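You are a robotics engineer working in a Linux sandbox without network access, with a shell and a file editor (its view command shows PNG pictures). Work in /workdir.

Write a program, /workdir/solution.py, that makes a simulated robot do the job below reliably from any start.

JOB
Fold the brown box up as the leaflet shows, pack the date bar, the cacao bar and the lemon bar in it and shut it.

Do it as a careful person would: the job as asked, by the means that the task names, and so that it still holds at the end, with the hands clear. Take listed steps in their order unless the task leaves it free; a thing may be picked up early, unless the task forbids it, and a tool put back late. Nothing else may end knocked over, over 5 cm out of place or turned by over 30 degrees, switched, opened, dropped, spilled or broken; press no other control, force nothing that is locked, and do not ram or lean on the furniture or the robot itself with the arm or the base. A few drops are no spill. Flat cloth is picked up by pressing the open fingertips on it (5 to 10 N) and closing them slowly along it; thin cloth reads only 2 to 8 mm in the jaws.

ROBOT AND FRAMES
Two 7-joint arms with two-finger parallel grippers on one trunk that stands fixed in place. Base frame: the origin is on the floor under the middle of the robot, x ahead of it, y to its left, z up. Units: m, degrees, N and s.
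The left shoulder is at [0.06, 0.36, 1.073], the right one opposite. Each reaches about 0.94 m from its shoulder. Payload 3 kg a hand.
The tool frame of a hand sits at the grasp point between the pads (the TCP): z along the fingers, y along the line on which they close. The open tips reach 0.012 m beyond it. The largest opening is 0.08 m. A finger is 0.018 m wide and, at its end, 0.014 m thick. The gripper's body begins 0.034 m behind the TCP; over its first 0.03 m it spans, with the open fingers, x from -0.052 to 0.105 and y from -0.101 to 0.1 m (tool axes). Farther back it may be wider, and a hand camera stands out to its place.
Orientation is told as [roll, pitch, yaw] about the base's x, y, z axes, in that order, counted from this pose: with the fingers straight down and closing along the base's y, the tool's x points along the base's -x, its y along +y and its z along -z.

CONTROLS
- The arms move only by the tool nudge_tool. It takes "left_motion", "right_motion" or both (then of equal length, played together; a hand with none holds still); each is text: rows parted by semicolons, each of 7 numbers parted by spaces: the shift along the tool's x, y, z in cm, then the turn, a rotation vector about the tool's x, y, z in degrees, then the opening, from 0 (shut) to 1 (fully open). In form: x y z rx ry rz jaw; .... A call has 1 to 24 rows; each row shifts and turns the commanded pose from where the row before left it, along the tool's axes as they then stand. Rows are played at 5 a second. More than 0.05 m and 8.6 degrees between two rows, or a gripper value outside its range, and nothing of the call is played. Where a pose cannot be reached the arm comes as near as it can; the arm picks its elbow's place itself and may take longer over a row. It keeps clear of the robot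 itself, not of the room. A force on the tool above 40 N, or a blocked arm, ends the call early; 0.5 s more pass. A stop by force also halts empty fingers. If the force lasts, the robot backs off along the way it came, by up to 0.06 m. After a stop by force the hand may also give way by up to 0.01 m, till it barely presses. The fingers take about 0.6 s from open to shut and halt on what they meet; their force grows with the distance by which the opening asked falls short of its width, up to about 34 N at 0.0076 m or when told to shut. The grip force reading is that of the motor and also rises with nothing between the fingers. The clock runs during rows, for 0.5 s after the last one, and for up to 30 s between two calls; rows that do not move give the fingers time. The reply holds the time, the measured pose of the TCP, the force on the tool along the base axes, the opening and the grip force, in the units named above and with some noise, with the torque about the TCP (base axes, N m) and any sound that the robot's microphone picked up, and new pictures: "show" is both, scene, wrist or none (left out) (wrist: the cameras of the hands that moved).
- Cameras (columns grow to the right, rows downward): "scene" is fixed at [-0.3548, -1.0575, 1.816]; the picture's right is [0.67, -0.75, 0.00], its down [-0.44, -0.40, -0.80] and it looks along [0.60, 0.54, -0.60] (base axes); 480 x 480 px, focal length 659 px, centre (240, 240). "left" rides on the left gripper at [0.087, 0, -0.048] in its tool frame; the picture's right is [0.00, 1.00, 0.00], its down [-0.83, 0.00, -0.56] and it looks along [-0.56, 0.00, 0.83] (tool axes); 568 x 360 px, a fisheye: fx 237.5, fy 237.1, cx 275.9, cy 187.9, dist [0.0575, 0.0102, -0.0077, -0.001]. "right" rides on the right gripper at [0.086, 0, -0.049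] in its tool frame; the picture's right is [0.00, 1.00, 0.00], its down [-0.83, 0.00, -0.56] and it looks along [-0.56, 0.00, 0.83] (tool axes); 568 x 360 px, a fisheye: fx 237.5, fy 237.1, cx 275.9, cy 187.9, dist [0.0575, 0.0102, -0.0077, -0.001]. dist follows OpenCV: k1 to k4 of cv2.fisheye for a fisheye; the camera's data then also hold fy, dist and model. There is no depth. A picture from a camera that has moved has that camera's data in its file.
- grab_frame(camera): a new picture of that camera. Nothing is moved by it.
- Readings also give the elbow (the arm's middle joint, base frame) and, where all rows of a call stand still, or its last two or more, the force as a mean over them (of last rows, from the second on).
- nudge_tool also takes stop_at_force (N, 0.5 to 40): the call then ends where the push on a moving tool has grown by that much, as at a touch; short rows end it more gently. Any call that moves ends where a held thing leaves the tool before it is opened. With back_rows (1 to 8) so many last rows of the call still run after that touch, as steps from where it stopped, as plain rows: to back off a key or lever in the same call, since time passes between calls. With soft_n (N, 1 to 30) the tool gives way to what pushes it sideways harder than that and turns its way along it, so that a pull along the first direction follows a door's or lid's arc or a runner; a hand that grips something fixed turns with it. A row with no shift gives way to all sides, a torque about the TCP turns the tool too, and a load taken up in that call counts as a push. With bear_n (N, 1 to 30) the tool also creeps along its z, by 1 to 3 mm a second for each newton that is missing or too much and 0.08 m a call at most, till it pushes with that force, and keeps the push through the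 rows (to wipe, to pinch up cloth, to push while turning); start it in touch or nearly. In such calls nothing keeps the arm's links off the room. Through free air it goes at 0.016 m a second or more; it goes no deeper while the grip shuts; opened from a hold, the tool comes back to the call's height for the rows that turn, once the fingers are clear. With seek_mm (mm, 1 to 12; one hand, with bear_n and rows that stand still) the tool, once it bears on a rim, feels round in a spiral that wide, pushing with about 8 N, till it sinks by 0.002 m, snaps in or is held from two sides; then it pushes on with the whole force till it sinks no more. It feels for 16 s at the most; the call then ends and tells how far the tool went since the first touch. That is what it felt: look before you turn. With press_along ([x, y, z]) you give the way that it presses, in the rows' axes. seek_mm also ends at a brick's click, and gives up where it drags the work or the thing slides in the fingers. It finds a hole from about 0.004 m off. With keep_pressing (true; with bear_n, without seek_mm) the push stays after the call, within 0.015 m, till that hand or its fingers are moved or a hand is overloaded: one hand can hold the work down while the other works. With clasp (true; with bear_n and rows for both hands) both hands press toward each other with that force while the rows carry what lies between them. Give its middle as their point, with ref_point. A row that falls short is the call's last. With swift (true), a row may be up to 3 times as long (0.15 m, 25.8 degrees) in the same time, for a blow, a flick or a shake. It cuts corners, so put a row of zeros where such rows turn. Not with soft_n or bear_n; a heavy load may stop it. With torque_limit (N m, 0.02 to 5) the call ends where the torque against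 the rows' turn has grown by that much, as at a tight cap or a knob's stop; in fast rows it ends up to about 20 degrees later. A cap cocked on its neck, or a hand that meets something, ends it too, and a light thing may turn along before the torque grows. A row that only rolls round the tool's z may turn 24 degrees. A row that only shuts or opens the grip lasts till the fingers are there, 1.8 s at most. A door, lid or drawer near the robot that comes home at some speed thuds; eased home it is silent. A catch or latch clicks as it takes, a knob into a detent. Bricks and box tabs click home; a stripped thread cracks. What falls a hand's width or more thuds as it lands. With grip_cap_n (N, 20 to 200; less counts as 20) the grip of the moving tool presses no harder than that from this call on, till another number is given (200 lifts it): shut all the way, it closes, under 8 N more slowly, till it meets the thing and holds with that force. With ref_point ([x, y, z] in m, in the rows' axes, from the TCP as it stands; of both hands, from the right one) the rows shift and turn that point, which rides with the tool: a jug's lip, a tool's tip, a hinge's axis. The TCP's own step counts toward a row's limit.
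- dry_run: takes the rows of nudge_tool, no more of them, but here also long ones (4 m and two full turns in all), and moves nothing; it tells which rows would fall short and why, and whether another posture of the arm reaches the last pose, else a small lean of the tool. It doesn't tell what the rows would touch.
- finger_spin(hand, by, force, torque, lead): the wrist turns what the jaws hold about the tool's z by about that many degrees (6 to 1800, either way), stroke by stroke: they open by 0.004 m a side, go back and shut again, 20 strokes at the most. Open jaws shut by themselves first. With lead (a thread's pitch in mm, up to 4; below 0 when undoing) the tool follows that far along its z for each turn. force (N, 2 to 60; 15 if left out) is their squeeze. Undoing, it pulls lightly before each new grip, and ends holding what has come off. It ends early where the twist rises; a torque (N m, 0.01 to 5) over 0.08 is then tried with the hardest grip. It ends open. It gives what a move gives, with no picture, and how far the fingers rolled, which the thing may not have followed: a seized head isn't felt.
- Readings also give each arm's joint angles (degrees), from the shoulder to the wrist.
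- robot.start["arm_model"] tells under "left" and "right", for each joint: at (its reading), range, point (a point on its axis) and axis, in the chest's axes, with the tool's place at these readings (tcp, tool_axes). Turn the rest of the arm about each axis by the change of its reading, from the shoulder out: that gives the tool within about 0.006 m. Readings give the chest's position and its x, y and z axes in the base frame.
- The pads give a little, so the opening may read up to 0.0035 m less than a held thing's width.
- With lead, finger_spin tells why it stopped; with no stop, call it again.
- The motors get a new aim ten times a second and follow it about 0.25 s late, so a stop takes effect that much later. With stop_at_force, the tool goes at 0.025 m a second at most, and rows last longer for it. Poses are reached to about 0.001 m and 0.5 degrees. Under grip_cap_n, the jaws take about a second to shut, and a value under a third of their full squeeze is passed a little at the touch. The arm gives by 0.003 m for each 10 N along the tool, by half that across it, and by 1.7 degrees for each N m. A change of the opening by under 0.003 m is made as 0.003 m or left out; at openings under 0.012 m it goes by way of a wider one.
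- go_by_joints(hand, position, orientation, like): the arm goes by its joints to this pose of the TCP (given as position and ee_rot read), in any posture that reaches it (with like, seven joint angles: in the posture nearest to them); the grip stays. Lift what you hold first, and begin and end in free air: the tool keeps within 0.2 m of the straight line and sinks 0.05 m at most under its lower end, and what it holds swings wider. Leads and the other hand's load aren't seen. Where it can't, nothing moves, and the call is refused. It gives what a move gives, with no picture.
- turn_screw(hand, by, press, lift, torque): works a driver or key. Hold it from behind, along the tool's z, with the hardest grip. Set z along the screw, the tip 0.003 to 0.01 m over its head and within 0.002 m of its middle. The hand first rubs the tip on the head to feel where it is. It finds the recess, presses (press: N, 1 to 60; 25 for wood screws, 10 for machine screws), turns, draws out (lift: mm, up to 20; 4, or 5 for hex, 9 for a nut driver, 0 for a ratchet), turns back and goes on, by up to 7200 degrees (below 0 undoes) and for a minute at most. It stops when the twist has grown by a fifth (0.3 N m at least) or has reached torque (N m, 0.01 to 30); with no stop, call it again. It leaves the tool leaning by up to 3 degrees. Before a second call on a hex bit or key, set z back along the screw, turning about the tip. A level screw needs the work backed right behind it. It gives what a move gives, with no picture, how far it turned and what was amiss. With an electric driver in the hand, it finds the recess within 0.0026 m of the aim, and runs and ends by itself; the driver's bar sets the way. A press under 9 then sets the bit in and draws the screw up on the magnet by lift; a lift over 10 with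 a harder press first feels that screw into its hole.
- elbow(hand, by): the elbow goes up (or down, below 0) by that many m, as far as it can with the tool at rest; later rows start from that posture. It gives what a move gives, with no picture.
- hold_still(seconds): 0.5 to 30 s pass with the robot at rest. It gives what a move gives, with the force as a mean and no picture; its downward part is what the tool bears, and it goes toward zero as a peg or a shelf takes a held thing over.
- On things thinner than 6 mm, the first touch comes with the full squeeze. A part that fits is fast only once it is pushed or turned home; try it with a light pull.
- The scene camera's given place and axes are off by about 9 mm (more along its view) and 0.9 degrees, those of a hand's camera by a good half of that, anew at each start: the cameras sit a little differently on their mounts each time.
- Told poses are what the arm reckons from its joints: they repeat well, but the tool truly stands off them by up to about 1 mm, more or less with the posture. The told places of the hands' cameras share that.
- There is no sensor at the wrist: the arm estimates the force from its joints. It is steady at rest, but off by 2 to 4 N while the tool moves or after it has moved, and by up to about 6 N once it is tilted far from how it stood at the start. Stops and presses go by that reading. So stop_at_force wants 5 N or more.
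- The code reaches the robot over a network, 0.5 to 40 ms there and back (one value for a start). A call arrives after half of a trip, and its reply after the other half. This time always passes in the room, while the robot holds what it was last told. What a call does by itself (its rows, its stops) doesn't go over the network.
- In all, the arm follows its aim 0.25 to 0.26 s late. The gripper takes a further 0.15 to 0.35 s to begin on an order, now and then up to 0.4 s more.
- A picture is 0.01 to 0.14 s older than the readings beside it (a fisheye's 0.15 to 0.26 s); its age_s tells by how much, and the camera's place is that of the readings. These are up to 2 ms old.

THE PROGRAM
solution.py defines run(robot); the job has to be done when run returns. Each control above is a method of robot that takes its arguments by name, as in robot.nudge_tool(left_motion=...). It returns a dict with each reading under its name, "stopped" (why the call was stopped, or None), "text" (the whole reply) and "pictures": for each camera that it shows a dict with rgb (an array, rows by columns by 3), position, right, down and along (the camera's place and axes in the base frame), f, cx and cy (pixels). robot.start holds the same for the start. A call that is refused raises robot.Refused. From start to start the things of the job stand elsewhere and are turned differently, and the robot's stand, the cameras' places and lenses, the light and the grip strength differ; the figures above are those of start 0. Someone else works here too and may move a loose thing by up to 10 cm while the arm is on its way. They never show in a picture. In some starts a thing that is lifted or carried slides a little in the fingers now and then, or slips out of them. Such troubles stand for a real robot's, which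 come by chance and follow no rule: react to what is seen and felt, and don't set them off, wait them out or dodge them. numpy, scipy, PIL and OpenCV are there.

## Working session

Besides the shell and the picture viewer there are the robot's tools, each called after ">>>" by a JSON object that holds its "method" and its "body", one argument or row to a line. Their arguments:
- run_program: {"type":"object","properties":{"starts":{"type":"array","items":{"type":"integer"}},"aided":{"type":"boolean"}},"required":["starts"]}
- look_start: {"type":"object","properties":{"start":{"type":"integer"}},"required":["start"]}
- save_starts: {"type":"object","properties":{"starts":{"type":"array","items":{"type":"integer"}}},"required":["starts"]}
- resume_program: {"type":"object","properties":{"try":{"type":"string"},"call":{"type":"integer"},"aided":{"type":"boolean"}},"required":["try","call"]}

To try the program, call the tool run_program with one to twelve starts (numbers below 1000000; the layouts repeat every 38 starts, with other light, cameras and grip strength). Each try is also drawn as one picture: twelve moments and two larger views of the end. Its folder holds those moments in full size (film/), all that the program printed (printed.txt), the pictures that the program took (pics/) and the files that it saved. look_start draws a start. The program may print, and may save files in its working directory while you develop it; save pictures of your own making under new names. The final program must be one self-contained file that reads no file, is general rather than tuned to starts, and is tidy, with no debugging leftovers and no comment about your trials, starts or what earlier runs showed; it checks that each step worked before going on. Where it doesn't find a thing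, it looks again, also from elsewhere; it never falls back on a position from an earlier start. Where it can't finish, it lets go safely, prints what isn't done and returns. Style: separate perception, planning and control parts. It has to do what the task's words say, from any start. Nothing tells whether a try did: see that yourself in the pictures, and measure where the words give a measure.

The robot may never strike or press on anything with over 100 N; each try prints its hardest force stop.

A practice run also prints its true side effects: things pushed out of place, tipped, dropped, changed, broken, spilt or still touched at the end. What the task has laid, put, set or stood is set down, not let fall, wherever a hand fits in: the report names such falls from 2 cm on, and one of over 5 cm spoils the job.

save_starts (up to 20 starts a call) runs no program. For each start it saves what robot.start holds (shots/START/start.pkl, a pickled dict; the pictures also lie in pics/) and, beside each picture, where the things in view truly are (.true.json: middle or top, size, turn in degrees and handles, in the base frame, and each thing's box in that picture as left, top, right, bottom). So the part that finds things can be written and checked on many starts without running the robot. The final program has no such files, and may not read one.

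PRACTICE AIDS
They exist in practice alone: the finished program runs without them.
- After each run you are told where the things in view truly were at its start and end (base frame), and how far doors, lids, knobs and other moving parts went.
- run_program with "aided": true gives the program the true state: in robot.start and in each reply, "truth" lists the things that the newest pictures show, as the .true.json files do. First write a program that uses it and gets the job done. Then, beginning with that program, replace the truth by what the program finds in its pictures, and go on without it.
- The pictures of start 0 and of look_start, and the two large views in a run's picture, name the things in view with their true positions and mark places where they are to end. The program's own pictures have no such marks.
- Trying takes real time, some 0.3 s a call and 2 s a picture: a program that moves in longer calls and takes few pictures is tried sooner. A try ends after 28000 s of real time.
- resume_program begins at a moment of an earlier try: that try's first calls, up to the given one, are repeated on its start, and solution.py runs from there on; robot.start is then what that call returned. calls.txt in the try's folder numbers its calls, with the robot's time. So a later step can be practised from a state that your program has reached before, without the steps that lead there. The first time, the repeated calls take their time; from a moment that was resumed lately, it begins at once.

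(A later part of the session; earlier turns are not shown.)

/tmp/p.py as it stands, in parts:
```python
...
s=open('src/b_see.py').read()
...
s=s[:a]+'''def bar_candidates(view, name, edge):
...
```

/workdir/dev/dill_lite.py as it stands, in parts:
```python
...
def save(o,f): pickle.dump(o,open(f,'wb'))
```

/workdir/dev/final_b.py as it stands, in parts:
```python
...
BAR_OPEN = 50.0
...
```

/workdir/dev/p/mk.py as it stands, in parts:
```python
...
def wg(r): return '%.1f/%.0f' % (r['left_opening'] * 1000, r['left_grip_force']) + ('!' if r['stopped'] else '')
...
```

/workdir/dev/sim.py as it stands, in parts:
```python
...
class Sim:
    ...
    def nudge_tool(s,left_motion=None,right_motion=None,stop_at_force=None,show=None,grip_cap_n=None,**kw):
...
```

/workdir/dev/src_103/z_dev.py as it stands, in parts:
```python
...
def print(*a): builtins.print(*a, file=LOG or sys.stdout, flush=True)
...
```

View /workdir/dev/v/a.png

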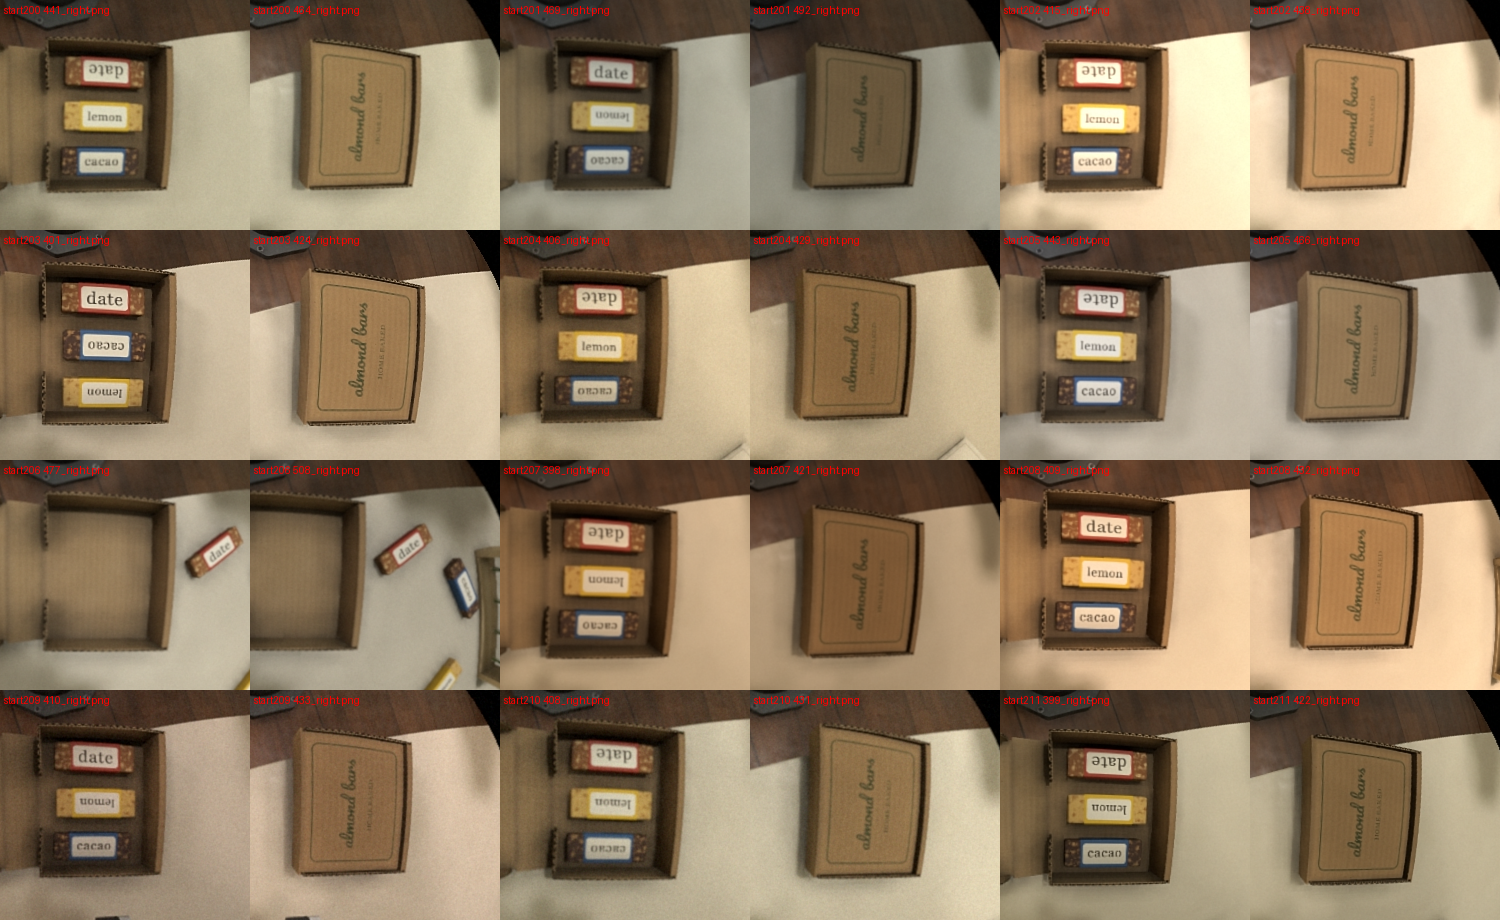

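View /workdir/runs/103_start206/film.png

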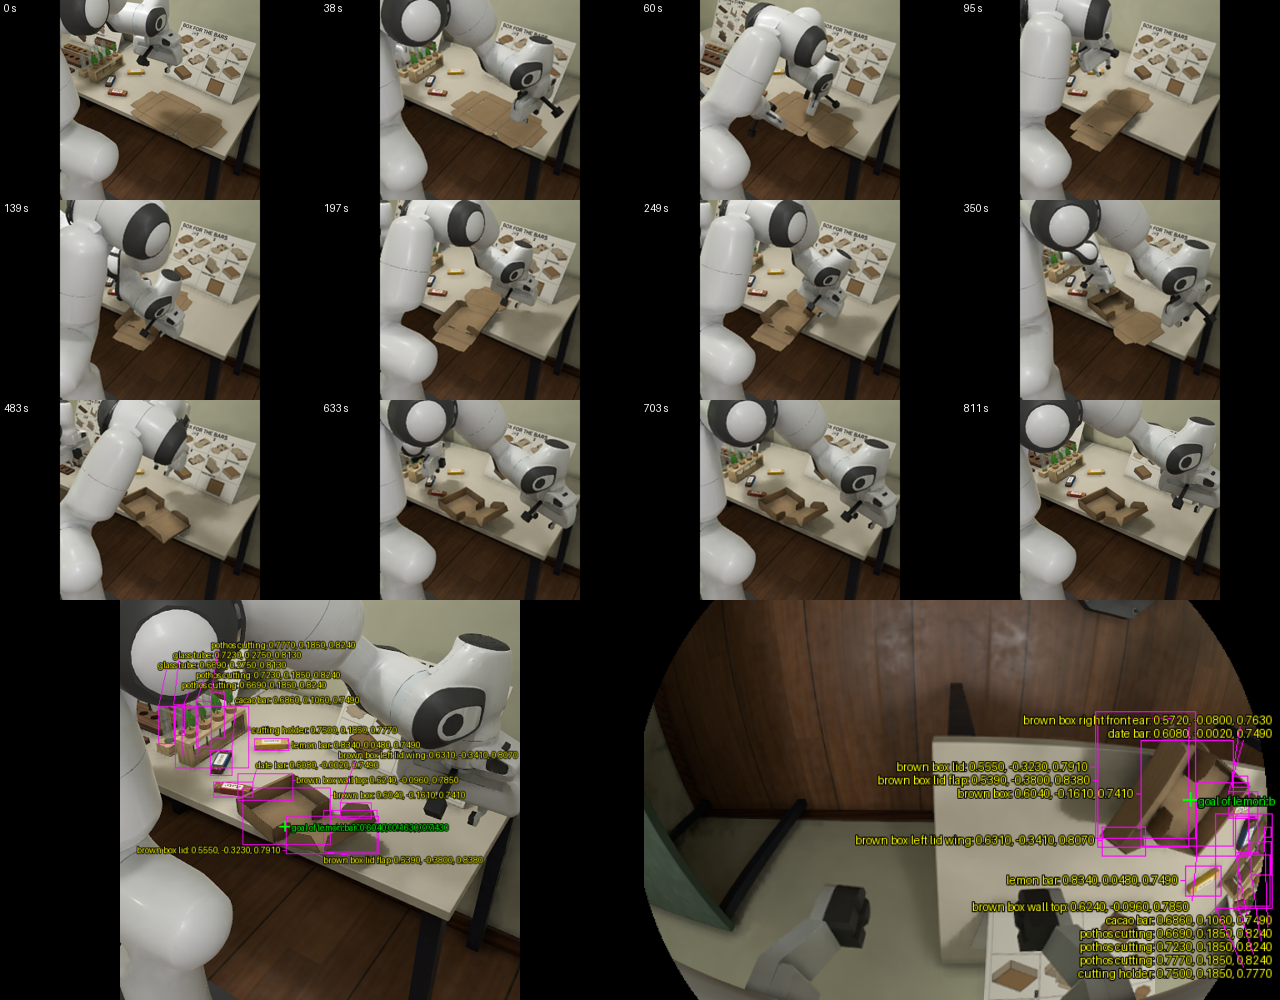

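```bash
cd /workdir; grep -n "def take" -A75 dev/src/d_ctrl.py; grep -n "def holds" -A14 dev/src/d_ctrl.py; grep -n "def pack" -B2 -A130 dev/src/e_job.py | head -260; sed -n 295,345p runs/103_start206/calls.txt
```

```text
91:    def take(self, hand, orders):
92-        """Close to each of these openings in turn till something is held; gives that opening.
93-
94-        The jaws cannot make small changes, so they open again after each try.
95-        """
96-        way = self.aim[hand]
97-        for order in orders:
98-            self.play({hand: [with_jaw(way, order)] * 5})
99-            debug("JAW", order, self.opening(hand), self.reply[hand + "_grip_force"]) #dbg
100-            if self.holds(hand, order - 2.5, way[6] - 10, 2.0):
101-                return order
102-            self.play({hand: [way] * 3})
103-        raise Halt("nothing is in the jaws")
104-
105-    def retreat(self, hand):
106-        """Open what is held and draw back along the fingers, whatever they meet."""
107-        start = self.aim[hand]
108-        if self.holds(hand):
109-            start = with_jaw(start, min(80, self.opening(hand) + 12))
110-        back = shifted(start, ROOM, -np.clip(110 - start[2], 0, 70) * attitude(start)[:, 2])
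111-        for path in ([start] * 5, [back], [raised(back, max(0, 250 - back[2]))]):
112-            try:
113-                self.play({hand: path}, 20, grip_cap_n=200)
114-            except Halt:
115-                continue
116-
117-    def unwind(self, hand, goal):
118-        """Go by the joints to a pose in free air, in a posture like the first one."""
119-        orientation = Rotation.from_matrix(attitude(goal) @ DOWN).as_euler("xyz", degrees=True)
120-        position = (goal[:3] + [0, 0, TABLE_Z]) / 1000
121-        try:
122-            self.reply = self.robot.go_by_joints(hand=hand, position=position.tolist(),
123-                                                 orientation=orientation.tolist(), like=list(self.postures[hand]))
124-        except self.robot.Refused:
125-            debug("UNWIND REFUSED", hand) #dbg
126-            return
127-        debug("UNWOUND", hand, self.reply[hand + "_joint angles"]) #dbg
128-        self.strayed.discard(hand)
129-
130-
26:    def holds(self, hand, thinnest=1.2, thickest=80.0, force=0.5):
27-        return thinnest < self.opening(hand) < thickest and self.reply[hand + "_grip_force"] > force
28-
29-    def twisted(self, hand):
30-        """Whether the arm has drifted into a posture with its shoulder turned over."""
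31-        return abs(self.reply[hand + "_joint angles"][2]) > 70
32-
33-    def settle(self, hand):
34-        """Count on from where the hand truly is."""
35-        self.aim[hand] = with_jaw(self.measured(hand), self.aim[hand][6])
36-
37-    def play(self, paths, step=40.0, spin=8.0, carrying=False, **options):
38-        """Move each hand through its waypoints, all starting together."""
39-        rows = {hand: subdivide(self.aim[hand], path, step, spin) for hand, path in paths.items()}
40-        count = max(map(len, rows.values()))
342-    # Packing
343-
344:    def pack(self):
345-        """The first two bars go to the sides, which leaves room for the fingers around the third."""
346-        scene = self.scene
347-        self.find_bars()
348-        for side in (1, -1, 0):
349-            for _ in range(6):
350-                x = berth(scene, scene.loose[0])
351-                if x is not None and (x * side > 46 if side else abs(x) < 16):
352-                    del scene.loose[0]
353-                    break
354-                self.step_aside("right")
355-                self.safely(self.shove if x is not None and x * side > 22 else self.fetch, side)
356-                if not scene.find_bar([self.look()], scene.loose[0]):
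357-                    self.find_bars()
358-                debug_bars(self) #dbg
359-            else:
360-                raise Trouble("the %s bar does not go in" % scene.loose[0])
361-        self.make_room()
362-
363-    def fetch(self, side):
364-        """Take a bar and set it down in the box, toward one side or in the middle."""
365-        arms = self.arms
366-        grasp, *carry = self.approach()
367-        arms.play({"left": [raised(grasp, 24)]}, 25)
368-        arms.lower("left", grasp, 3)
369-        arms.play({"left": [grasp]})
370-        jaw = arms.take("left", grips(self.scene.loose[0], arms.strength["left"])); report(self, "picked")
371-        box = self.scene.box
372-        carry = [with_jaw(way, jaw) for way in carry]
373-        over = in_box(box, 28 * side, jaw, BAR_LIFTS[1] - CARD - 0.5)
374-        porch = np.r_[carry[-1][:3], over[3:]]
375-        try:
376-            arms.play({"left": carry + [porch, np.r_[porch[:2], over[2:]], over]}, 20, carrying=True); report(self, "over")
377-            arms.lower("left", in_box(box, 28 * side, jaw), 8)
378-        except Halt:
379-            self.put_back(porch, grasp[2])
380-            raise
381-        free = with_jaw(arms.aim["left"], 39)
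382-        arms.play({"left": [free] * 5 + [raised(free, 25), raised(free, 55)]}, 15); report(self, "placed")
383-        if side:
384-            self.shove(side)
385-
386-    def put_back(self, porch, height):
387-        """Set a bar that is still held down in front of the box."""
388-        arms = self.arms
389-        if arms.holds("left"):
390-            up = np.r_[arms.aim["left"][:2], height + BAR_LIFTS[1], arms.aim["left"][3:]]
391-            arms.play({"left": [up, np.r_[porch[:2], up[2:]]]}, 20)
392-            arms.lower("left", np.r_[porch[:2], height, up[3:]], 0)
393-
394-    def approach(self):
395-        """Come to hover over a bar that a close look has confirmed; gives the path that takes it to the box."""
396-        scene, arms = self.scene, self.arms
397-        confirmed = None
398-        for _ in range(10):
399-            name, pick, pull = next_move(scene)
400-            scene.loose.sort(key=lambda key: key != name)
401-            if pull:
402-                self.pull_clear(name, *pull)
403-                confirmed = None
404-                continue
405-            hover = raised(pick[0], 105)
406-            if confirmed == name and np.abs(hover - arms.aim["left"]).max() < 10:
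407-                arms.play({"left": [hover]})
408-                return pick
409-            confirmed = name if scene.find_bar([self.view("left", hover)], name) else None
410-            debug_bars(self) #dbg
411-            if not confirmed:
412-                self.find_bars()
413-        raise Trouble("the %s bar cannot be grasped" % scene.loose[0])
414-
415-    def pull_clear(self, name, start, shift):
416-        """Draw a bar by its top out of a place where the hand doesn't fit around it."""
417-        bars = self.scene.bars
418-        bars[name] = Place(*bars[name].xy + shift[:2], bars[name].yaw)
419-        debug("PULL", name, start.round(), bars[name]) #dbg
420-        self.draw([start, shifted(start, ROOM, shift)])
421-
422-    def shove(self, side):
423-        """Push the bar on that side of the box toward the wall."""
424-        arms, box = self.arms, self.scene.box
425-        self.travel("left", beside_bar(box, -10 * side, 55), 0)
426-        arms.play({"left": [beside_bar(box, -10 * side, 22)]}, 20)
427-        arms.lower("left", beside_bar(box, -10 * side), 3)
428-        arms.play({"left": [beside_bar(box, 27 * side)] * 2}, 6); report(self, "shoved")
429-        arms.play({"left": [beside_bar(box, 19 * side), beside_bar(box, 19 * side, 55)]}, 15)
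430-
431-    def make_room(self):
432-        """Draw in the bars that the lid would come down on."""
433-        scene = self.scene
434-        for _ in range(4):
435-            view = self.look()
436-            found = [scene.bars[name] for name in BAR_NAMES if scene.find_bar([view], name)]
437-            debug_packed(self) #dbg
438-            strays = [bar for bar in found if in_lids_way(scene.box, bar)]
439-            if not strays:
440-                return
441-            self.step_aside("right")
442-            for bar in strays:
443-                self.safely(self.draw, inward_path(scene.box, bar))
444-
445-    def draw(self, path):
446-        """Slide a bar along under the fingertips."""
447-        arms, start = self.arms, path[0]
448-        self.travel("left", raised(start, 40), ALOFT)
449-        arms.lower("left", raised(start, 5), 0)
450-        arms.play({"left": [start] * 2}, 3); report(self, "pressed")
451-        arms.play({"left": path[1:]}, 8); report(self, "pulled")
452-        arms.play({"left": [raised(path[-1], 15)]})
453-
454-    # Shutting
455-
456-    def shut(self):
457-        def shape(back, lid, flap):
458-            return {"back wall": back, "lid": lid, "flap": flap}
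459-
460-        outcomes = [shape(87, 94, 84), shape(85, 84, 75), shape(80, 70, 64)]
461-        outcomes += [shape(back, lid, 64) for lid in (50, 25, 0) for back in (32, 47)]
462-        for _ in range(ATTEMPTS):
463-            self.bring("pack", 50)
464-            self.safely(self.close_lid)
465-            view = self.look(outcomes, 150)
466-            if self.scene.shows(outcomes[0]) and slit_shows(view, self.scene.box):
467-                return
468-        raise Trouble("the lid does not stay shut")
469-
470-    def close_lid(self):
471-        """The right hand brings the lid down while the left one tucks its flap in."""
472-        arms, box = self.arms, self.scene.box
473-        enter, lift, lower = lid_path(box, self.scene.fitted["back wall"])
474-        hold = on_front(box)
295 565.9 s nudge_tool
296 567.5 s nudge_tool
297 568.2 s nudge_tool
298 569.3 s nudge_tool
299 571.7 s go_by_joints
300 574.3 s go_by_joints
301 575.2 s nudge_tool
302 576.1 s nudge_tool
303 578.7 s nudge_tool
304 579.6 s nudge_tool
305 579.6 s grab_frame
306 583.6 s nudge_tool
307 585.3 s nudge_tool
308 587.9 s nudge_tool
309 589.2 s nudge_tool
310 589.2 s grab_frame
311 590.4 s nudge_tool
312 591.8 s nudge_tool
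313 593.3 s nudge_tool
314 594.0 s nudge_tool
315 595.9 s nudge_tool
316 597.5 s nudge_tool
317 599.2 s nudge_tool
318 600.5 s nudge_tool
319 602.5 s nudge_tool
320 604.0 s nudge_tool
321 605.9 s nudge_tool
322 607.3 s nudge_tool
323 608.8 s nudge_tool
324 610.1 s nudge_tool
325 612.5 s nudge_tool
326 614.0 s nudge_tool
327 614.8 s nudge_tool
328 615.9 s nudge_tool
329 618.1 s go_by_joints
330 619.3 s go_by_joints
331 620.2 s nudge_tool
332 621.1 s nudge_tool
333 623.7 s nudge_tool
334 624.8 s nudge_tool
335 624.8 s grab_frame
336 628.0 s nudge_tool
337 628.9 s nudge_tool
338 631.4 s nudge_tool
339 632.8 s nudge_tool
340 632.8 s grab_frame
341 634.2 s nudge_tool
342 635.5 s nudge_tool
343 637.0 s nudge_tool
344 637.7 s nudge_tool
345 639.7 s nudge_tool
```

```bash
cd /workdir; cat dev/p/g.py; cat dev/p/mk.py; ls runs/103_start206; cat runs/103_start206/pics/321_left.json | head -40
```

```text
def start(robot):
    st = {'t': robot.start['t']}
    def go(*cmds, dx=0.0, **kw):
        r = robot.nudge_tool(left_motion=';'.join('%g 0 0 0 0 0 %.5f' % (dx * (-1) ** i, c / 80) for i, c in enumerate(cmds)), **kw)
        out = '%.1f/%.0f' % (r['left_opening'] * 1000, r['left_grip_force']) + ('!' if r['stopped'] else '') + '(%.1f)' % (r['t'] - st['t'])
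        st['t'] = r['t']; st['r'] = r
        return out
    return go, st
def to_bar(robot, st, x, y, yaw):
    arms = Arms(robot); arms.reply = st['r']; arms.settle('left'); here = arms.aim['left'] = with_jaw(arms.aim['left'], 50)
    g = [g for g in (waypoint('left', ROOM, (x, y, 5), f, jaw=50) for f in wrap(yaw + 90, 110, 180) + np.array([0, 180])) if within_reach(g, -3)]
    g = min(g, key=lambda w: abs(w[3] - here[3]))
    arms.play({'left': [raised(here, 60), raised(g, 60), g]}, 20); st['t'] = arms.reply['t']
import sys; sys.path.insert(0,'/workdir/dev')
from loc import final
open('/workdir/solution.py','w').write(final()+'''
def setup(robot):
    arms = Arms(robot); arms.aim['left'] = with_jaw(arms.aim['left'], 50)
    hover = arms.aim['left'].copy(); hover[4:6] = 0
    return arms, hover, np.r_[hover[:2], 17, hover[3:]]
def wg(r): return '%.1f/%.0f' % (r['left_opening'] * 1000, r['left_grip_force']) + ('!' if r['stopped'] else '')
'''+open(sys.argv[1]).read())
calls.txt
film
film.png
pics
printed.txt
solution.py
{"position": [0.6309, 0.0802, 1.0705], "right": [0.0028, 1.0, 0.0049], "down": [0.6641, -0.0055, 0.7476], "along": [0.7476, 0.0011, -0.6641], "f": 237.5, "cx": 275.9, "cy": 187.9, "fy": 237.1, "dist": [0.0575, 0.0102, -0.0077, -0.001], "model": "fisheye", "age_s": 0.2}
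```

```bash
cd /workdir; grep -n "def grips" -A14 dev/src/c_plan.py; sed -n 1,90p dev/src/d_ctrl.py; grep -n "strength" dev/src/*.py; grep -n "def pick\|def next_move\|def grasp" -A32 dev/src/c_plan.py | head -120
```

```text
328:def grips(name, strength):
329-    """The openings at which to try to hold a bar; a strong hand closes on a soft one barely under its width."""
330-    light, firm = [1.5, 2.0], [6.1, 6.9]
331-    return BAR_W - np.array(light + firm if name in SOFT_BARS and strength > 34 else firm)
332-
333-
334-def bar_points(bar):
335-    return bar.world([(x, y, 0) for x in np.linspace(-BAR_W, BAR_W, 5) / 2 for y in np.linspace(-BAR_L, BAR_L, 11) / 2])
336-
337-
338-def presses(bar):
339-    """Poses in which the lowest corner of a fingertip bears on the bar's top, the surest first."""
340-    spots = [(0, 0)] + [(x, y) for x in (0, -9, 9) for y in (-31, 31)]
341-    choices = product((0, 70), spots, (12, 20, 28, 35, 41), range(90, 271, 18), range(-30, 270, 15))
342-    for jaw, at, lean, toward, facing in choices:
# ------------------------------------------------------------------- control
class Arms:
    """Plays waypoints and keeps track of the commanded poses."""

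    def __init__(self, robot):
        self.robot = robot
        self.reply = robot.start
        self.postures = {hand: robot.start[hand + "_joint angles"] for hand in HANDS}
        self.aim = {hand: self.measured(hand) for hand in HANDS}
        self.strayed = set()
        self.clicks = 0
        self.strength = dict.fromkeys(HANDS, 0.0)

    def measured(self, hand):
        axes = Rotation.from_euler("xyz", self.reply[hand + "_ee_rot"], degrees=True).as_matrix()
        swing = np.cross([0, 0, 1], axes[:, 2])
        swing *= np.degrees(np.arccos(min(1.0, axes[2, 2]))) / max(np.linalg.norm(swing), 1e-9)
        twist = turn(-swing) @ axes
        yaw = wrap(np.degrees(np.arctan2(twist[1, 0], twist[0, 0])), YAW_MIDDLE[hand])
        position = np.array(self.reply[hand + "_position"]) * 1000 - [0, 0, TABLE_Z]
        return np.array([*position, yaw, *swing[:2], min(80.0, self.opening(hand))])

    def opening(self, hand):
        return self.reply[hand + "_opening"] * 1000

    def holds(self, hand, thinnest=1.2, thickest=80.0, force=0.5):
        return thinnest < self.opening(hand) < thickest and self.reply[hand + "_grip_force"] > force

    def twisted(self, hand):
        """Whether the arm has drifted into a posture with its shoulder turned over."""
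        return abs(self.reply[hand + "_joint angles"][2]) > 70

    def settle(self, hand):
        """Count on from where the hand truly is."""
        self.aim[hand] = with_jaw(self.measured(hand), self.aim[hand][6])

    def play(self, paths, step=40.0, spin=8.0, carrying=False, **options):
        """Move each hand through its waypoints, all starting together."""
        rows = {hand: subdivide(self.aim[hand], path, step, spin) for hand, path in paths.items()}
        count = max(map(len, rows.values()))
        rows = {hand: ways + ways[-1:] * (count - len(ways)) for hand, ways in rows.items()}
        for first in range(0, count, 24):
            text = self.nudge({hand: ways[first:first + 24] for hand, ways in rows.items()}, options)
            if carrying and not all(map(self.holds, paths)):
                raise Halt("the load has left the jaws")
            if self.reply["stopped"]:
                if "held thing" not in text:
                    raise Halt(self.reply["stopped"])
                # A thing that gives in the jaws is reported as lost, so the rest is still played.
                done = min(first + int(re.search(r"stopped in row (\d+)", text)[1]), count - 1)
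                self.play({hand: ways[done:] for hand, ways in rows.items()}, step, spin, carrying, **options)
                return
        if self.strayed & set(paths):
            raise Halt("a pose is out of reach")

    def nudge(self, rows, options):
        motions = {hand + "_motion": ";".join(map(self.row, [self.aim[hand]] + ways, ways))
                   for hand, ways in rows.items()}
        try:
            self.reply = self.robot.nudge_tool(**motions, **options)
        except self.robot.Refused as refusal:
            raise Halt(str(refusal)) from refusal
        debug_reply(self) #dbg
        text = self.reply["text"]
        self.clicks += text.count("click")
        for hand, ways in rows.items():
            self.aim[hand] = ways[-1]
            self.strength[hand] = max(self.strength[hand], self.reply[hand + "_grip_force"])
            if self.reply["stopped"]:
                self.settle(hand)
            miss = self.measured(hand) - self.aim[hand]
            self.strayed.discard(hand)
            if hand + " hand out of reach" in text and max(np.linalg.norm(miss[:3]), 2 * np.linalg.norm(miss[3:6])) > 8:
                self.strayed.add(hand)
        return text

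    @staticmethod
    def row(start, goal):
        axes = attitude(start)
        spin = Rotation.from_matrix(axes.T @ attitude(goal)).as_rotvec(degrees=True)
        return " ".join("%.4f" % v for v in (*(axes.T @ (goal - start)[:3] / 10), *spin, goal[6] / 80))

    def lower(self, hand, goal, slack):
        """Come down gently; a touch within `slack` of the goal counts as there."""
        try:
            self.play({hand: [goal]}, 10, stop_at_force=8)
        except Halt:
            if hand in self.strayed or self.aim[hand][2] > goal[2] + slack:
                raise

dev/src/c_plan.py:328:def grips(name, strength):
dev/src/c_plan.py:331:    return BAR_W - np.array(light + firm if name in SOFT_BARS and strength > 34 else firm)
dev/src/d_ctrl.py:12:        self.strength = dict.fromkeys(HANDS, 0.0)
dev/src/d_ctrl.py:68:            self.strength[hand] = max(self.strength[hand], self.reply[hand + "_grip_force"])
dev/src/e_job.py:370:        jaw = arms.take("left", grips(self.scene.loose[0], arms.strength["left"])); report(self, "picked")
315:def pick_path(relief, bar, box):
316-    """A grasp across the bar and a low way from there to the front of the box, or None."""
317-    for lift in BAR_LIFTS:
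318-        for facing in wrap(bar.yaw + 90, 110, 180) + np.array([0, 180]):
319-            grasp = waypoint("left", ROOM, (*bar.xy, 5), facing, jaw=BAR_OPEN)
320-            porch = waypoint("left", ROOM, (*box.world(PORCH), 5 + lift), facing, jaw=BAR_OPEN)
321-            path = [grasp, raised(grasp, lift), porch]
322-            load, route = bar_points(bar) - grasp[:3], subdivide(path[1], [porch], 12, 8)
323-            if relief.admits(path) and not any(relief.overlap(way[:3] + load) for way in route):
324-                return path
325-    return None
326-
327-
328-def grips(name, strength):
329-    """The openings at which to try to hold a bar; a strong hand closes on a soft one barely under its width."""
330-    light, firm = [1.5, 2.0], [6.1, 6.9]
331-    return BAR_W - np.array(light + firm if name in SOFT_BARS and strength > 34 else firm)
332-
333-
334-def bar_points(bar):
335-    return bar.world([(x, y, 0) for x in np.linspace(-BAR_W, BAR_W, 5) / 2 for y in np.linspace(-BAR_L, BAR_L, 11) / 2])
336-
337-
338-def presses(bar):
339-    """Poses in which the lowest corner of a fingertip bears on the bar's top, the surest first."""
340-    spots = [(0, 0)] + [(x, y) for x in (0, -9, 9) for y in (-31, 31)]
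341-    choices = product((0, 70), spots, (12, 20, 28, 35, 41), range(90, 271, 18), range(-30, 270, 15))
342-    for jaw, at, lean, toward, facing in choices:
343-        way = waypoint("left", ROOM, bar.world((*at, BAR_H - 3)), facing, lean, toward, jaw, (0, 0, 0))
344-        corners = np.array([(x, side * (jaw / 2 + 13), 12) for x in (-8, 8) for side in SIDES]) @ attitude(way).T
345-        yield shifted(way, ROOM, -corners[corners[:, 2].argmin()])
346-
347-
--
374:def next_move(scene):
375-    """The first loose bar that can be got at, and either the path that takes it or the pull that frees it.
376-
377-    A bar that lies askew in the box has to be put right before any other.
378-    """
379-    inside = np.abs(scene.box.local(scene.bars[scene.loose[0]].xy)).max() < SIDE_X
380-    for margin, name in product(MARGINS, scene.loose[:1] if inside else scene.loose):
381-        pick = pick_path(Relief(scene, name, MARGINS[0]), scene.bars[name], scene.box)
382-        pull = None if pick else pull_path(scene, name, margin)
383-        if pick or pull:
384-            return name, pick, pull
385-    raise Trouble("the %s bar cannot be reached" % scene.loose[0])
386-
387-
388-def in_box(box, x, jaw, lift=0.0):
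389-    """The left hand at the height at which it sets a bar on the box's floor."""
390-    return waypoint("left", box, (x, BERTH_Y, CARD + 5.5 + lift), 270, jaw=jaw)
391-
392-
393-def beside_bar(box, x, lift=0.0):
394-    """The left hand low in the box, its fingers spread along it so that they push a bar square."""
395-    return waypoint("left", box, (x, BERTH_Y, CARD + 5.5 + lift), 0, jaw=SPREAD)
396-
397-
398-def berth(scene, name):
399-    """Where across the box a bar lies, or None unless it lies lengthwise within it."""
400-    bar = scene.bars[name]
401-    x, y = scene.box.local(bar.xy)
402-    return x if abs(x) < 66 and abs(y) < 24 and abs(wrap(bar.yaw - scene.box.yaw, 0, 180)) < 15 else None
403-
404-
405-def in_lids_way(box, bar):
406-    """Whether a bar reaches to where a wing or the flap has to go in."""
```

```bash
cd /workdir; python3 - <<'E'
from PIL import Image
import glob
fs=['runs/103_start206/pics/%s.png'%n for n in ('325_left','357_left','389_left','420_left','451_left','482_left')]
ims=[Image.open(f).convert('RGB') for f in fs]
W,H=ims[0].size
o=Image.new('RGB',(W*3,H*2))
for i,m in enumerate(ims): o.paste(m,((i%3)*W,(i//3)*H))
o.save('dev/v/b.png')
E
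```

```text
(no output)
```

View /workdir/dev/v/b.png

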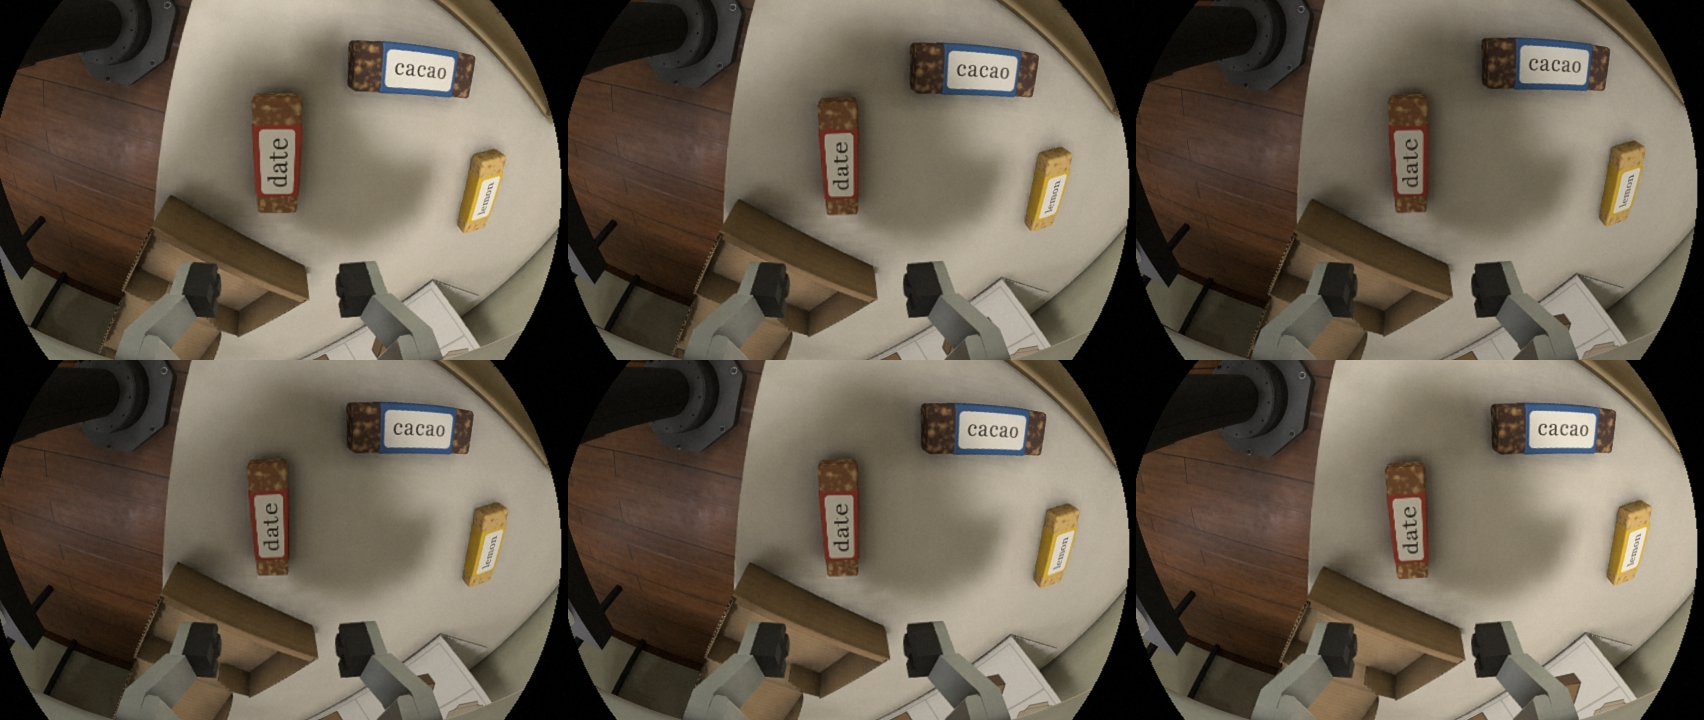

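```bash
cd /workdir; cat > dev/p/a.py <<'E'
def run(robot):
    r = robot.start
    print(r['t'], r['left_position'], r['left_ee_rot'], r['left_contact_force'], wg(r))
    def go(order, n):
        r = robot.nudge_tool(left_motion=';'.join(['0.0000 0.0000 0.0000 0.0000 0.0000 0.0000 %.4f' % (order / 80)] * n))
        print(order, r['t'], wg(r), r['left_contact_force'], r['stopped'], r['text'][:200].replace('\n', ' | '))
    for order in (32.5, 32.0, 27.9, 27.1):
        go(order, 5)
        go(BAR_OPEN, 3)
E
python3 dev/p/mk.py dev/p/a.py; grep -n "BAR_OPEN\|^BAR_W\|SOFT_BARS" dev/src/*.py | head; grep -n "def subdivide" -A16 dev/src/*.py
```

```text
dev/src/a_base.py:22:BAR_W, BAR_L, BAR_H, WRAPPER_L = 34.0, 95.0, 19.0, 55.0
dev/src/a_base.py:24:SOFT_BARS = ("date",)
dev/src/c_plan.py:12:BAR_OPEN = 50.0
dev/src/c_plan.py:319:            grasp = waypoint("left", ROOM, (*bar.xy, 5), facing, jaw=BAR_OPEN)
dev/src/c_plan.py:320:            porch = waypoint("left", ROOM, (*box.world(PORCH), 5 + lift), facing, jaw=BAR_OPEN)
dev/src/c_plan.py:331:    return BAR_W - np.array(light + firm if name in SOFT_BARS and strength > 34 else firm)
dev/src/c_plan.py:45:def subdivide(start, path, step, spin):
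dev/src/c_plan.py-46-    """Waypoints through the path that lie no more than a step and a spin apart."""
dev/src/c_plan.py-47-    ways = []
dev/src/c_plan.py-48-    for goal in path:
dev/src/c_plan.py-49-        change = goal - start
dev/src/c_plan.py-50-        n = int(np.ceil(max(np.linalg.norm(change[:3]) / step, 1.05 * np.linalg.norm(change[3:6]) / spin, 1e-3)))
dev/src/c_plan.py-51-        ways += [with_jaw(start + change * (i + 1) / n, goal[6]) for i in range(n)]
dev/src/c_plan.py-52-        start = goal
dev/src/c_plan.py-53-    return ways
dev/src/c_plan.py-54-
dev/src/c_plan.py-55-
dev/src/c_plan.py-56-def overlook(hand, at, facing, lean=22.0, height=290.0):
dev/src/c_plan.py-57-    """The hand's camera above a point; the more the wrist leans away from it, the more steeply it looks down."""
dev/src/c_plan.py-58-    return waypoint(hand, ROOM, (min(at[0], 630), at[1], height), facing, lean, facing + 180, 56, CAMERA)
dev/src/c_plan.py-59-
dev/src/c_plan.py-60-
dev/src/c_plan.py-61-def vantages(shift):
```

>>> {"method": "resume_program", "body": {
  "try": "103_start206",
  "call": 314
}}

```text
start 206: the program ran to its end; ended at 607 s after 8 calls; force stops 0; side effects: bar date broken; picture: runs/104_start206/film.png
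truly, at the start (base frame, m): brown box middle [0.64, -0.278, 0.741], turned 172.0 degrees; date bar middle [0.623, 0.004, 0.749], turned 21.0 degrees; brown box inside top [0.64, -0.279, 0.743], turned 172.0 degrees; cacao bar middle [0.686, 0.106, 0.749], turned -66.0 degrees; lemon bar middle [0.834, 0.048, 0.749], turned 36.0 degrees; pothos cutting middle [0.669, 0.185, 0.824], turned -20.0 degrees; pothos cutting middle [0.723, 0.185, 0.824], turned 20.0 degrees; glass tube middle [0.669, 0.275, 0.813], turned -90.0 degrees; pothos cutting middle [0.777, 0.185, 0.824], turned -5.0 degrees; glass tube middle [0.723, 0.275, 0.813], turned -90.0 degrees; glass tube middle [0.777, 0.275, 0.813], turned -90.0 degrees; pothos cutting middle [0.831, 0.185, 0.824], turned 10.0 degrees; cutting holder middle [0.75, 0.185, 0.777], turned -90.0 degrees; brown box right side middle [0.538, -0.264, 0.741], turned to 0.0 degrees (shut 90.0, open 0.0); glass tube middle [0.831, 0.275, 0.813], turned -90.0 degrees; brown box right back ear middle [0.526, -0.356, 0.741], turned to 0.0 degrees (shut 90.0, open 0.0)
truly, at the end (base frame, m): brown box middle [0.604, -0.161, 0.741], turned 163.0 degrees; date bar middle [0.619, 0.003, 0.749], turned 20.0 degrees; brown box inside top [0.604, -0.163, 0.743], turned 163.0 degrees; cacao bar middle [0.686, 0.106, 0.749], turned -66.0 degrees; lemon bar middle [0.834, 0.048, 0.749], turned 36.0 degrees; brown box front wall middle [0.625, -0.092, 0.763], turned to 89.3 degrees (shut 90.0, open 0.0); brown box right front ear middle [0.572, -0.08, 0.763], turned to 89.5 degrees (shut 90.0, open 0.0); brown box wall top middle [0.624, -0.096, 0.785], turned to 87.0 degrees (shut 90.0, open 0.0); brown box inner wall middle [0.623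, -0.099, 0.764], turned to 92.0 degrees (shut 90.0, open 0.0); brown box left front ear middle [0.676, -0.112, 0.764], turned to 89.5 degrees (shut 90.0, open 0.0); brown box right side middle [0.526, -0.138, 0.763], turned to 89.9 degrees (shut 90.0, open 0.0); brown box left side middle [0.683, -0.185, 0.763], turned to 88.9 degrees (shut 90.0, open 0.0); pothos cutting middle [0.669, 0.185, 0.824], turned -20.0 degrees; pothos cutting middle [0.723, 0.185, 0.824], turned 20.0 degrees; cutting holder middle [0.75, 0.185, 0.777], turned -90.0 degrees; brown box right back ear middle [0.53, -0.209, 0.763], turned to 92.1 degrees (shut 90.0, open 0.0)
truly, parts that move: brown box right side turns from 90 (shut) to 0 (open) degrees: 0 at the start, 0 to 135.9 on the way, 89.9 at the end; brown box right back ear turns from 90 (shut) to 0 (open) degrees: 0 at the start, -2.7 to 172 on the way, 92.1 at the end; brown box right front ear turns from 90 (shut) to 0 (open) degrees: -0 at the start, -2.7 to 172 on the way, 89.5 at the end; brown box back wall turns from 90 (shut) to 0 (open) degrees: -0 at the start, -1.2 to 82.9 on the way, 27.4 at the end; brown box front wall turns from 90 (shut) to 0 (open) degrees: -0 at the start, -0 to 92.6 on the way, 89.3 at the end; brown box left side turns from 90 (shut) to 0 (open) degrees: 0 at the start, 0 to 136.3 on the way, 88.9 at the end; brown box left back ear turns from 90 (shut) to 0 (open) degrees: 0 at the start, -3.1 to 172 on the way, 92.7 at the end; brown box left front ear turns from 90 (shut) to 0 (open) degrees: -0 at the start, -3.1 to 172 on the way, 89.5 at the end
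594.0 [0.6204, -0.0007, 0.7575] [0.2, -0.3, -69.9] [0.7, -1.0, 0.8] 50.0/0
32.5 595.9 32.1/0 [0.8, -0.9, 1.0] None t: 595.9 | left_position: [0.6204, -0.0006, 0.7575] | left_ee_rot: [0.2, -0.3, -69.9] | left_contact_force: [0.8, -0.9, 1.0] | left_mean force: [0.79, -0.97, 0.96] | left_wrist_torque: [0.16, 0.01, 0.13] | left_o
50.0 597.5 50.1/0 [0.7, -1.0, 0.9] None t: 597.5 | left_position: [0.6204, -0.0007, 0.7575] | left_ee_rot: [0.2, -0.3, -69.9] | left_contact_force: [0.7, -1.0, 0.9] | left_mean force: [0.71, -1.0, 0.92] | left_wrist_torque: [0.17, 0.02, 0.13] | left_op
32.0 599.2 32.1/0 [0.7, -1.0, 0.9] None t: 599.2 | left_position: [0.6204, -0.0006, 0.7575] | left_ee_rot: [0.2, -0.3, -69.9] | left_contact_force: [0.7, -1.0, 0.9] | left_mean force: [0.68, -1.01, 0.89] | left_wrist_torque: [0.16, 0.02, 0.13] | left_o
50.0 600.5 50.1/0 [0.7, -1.0, 0.9] None t: 600.5 | left_position: [0.6204, -0.0006, 0.7575] | left_ee_rot: [0.2, -0.3, -69.9] | left_contact_force: [0.7, -1.0, 0.9] | left_mean force: [0.67, -1.02, 0.89] | left_wrist_torque: [0.16, 0.02, 0.12] | left_o
27.9 602.5 28.1/0 [1.0, -1.1, 1.4] None t: 602.5 | left_position: [0.6204, -0.0007, 0.7576] | left_ee_rot: [0.2, -0.3, -69.9] | left_contact_force: [1.0, -1.1, 1.4] | left_mean force: [0.96, -1.11, 1.23] | left_wrist_torque: [0.17, 0.08, 0.13] | left_o
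50.0 604.0 50.1/0 [1.1, -1.1, 1.3] None t: 604.0 | left_position: [0.6204, -0.0006, 0.7575] | left_ee_rot: [0.2, -0.3, -69.9] | left_contact_force: [1.1, -1.1, 1.3] | left_mean force: [1.07, -1.13, 1.34] | left_wrist_torque: [0.18, 0.08, 0.13] | left_o
27.1 605.9 27.1/0 [1.1, -1.1, 1.3] None t: 605.9 | left_position: [0.6204, -0.0006, 0.7575] | left_ee_rot: [0.2, -0.3, -69.9] | left_contact_force: [1.1, -1.1, 1.3] | left_mean force: [1.09, -1.09, 1.32] | left_wrist_torque: [0.17, 0.08, 0.12] | left_o
50.0 607.3 50.1/0 [1.1, -1.1, 1.3] None t: 607.3 | left_position: [0.6204, -0.0007, 0.7575] | left_ee_rot: [0.2, -0.3, -69.9] | left_contact_force: [1.1, -1.1, 1.3] | left_mean force: [1.08, -1.12, 1.31] | left_wrist_torque: [0.18, 0.08, 0.12] | left_o
```

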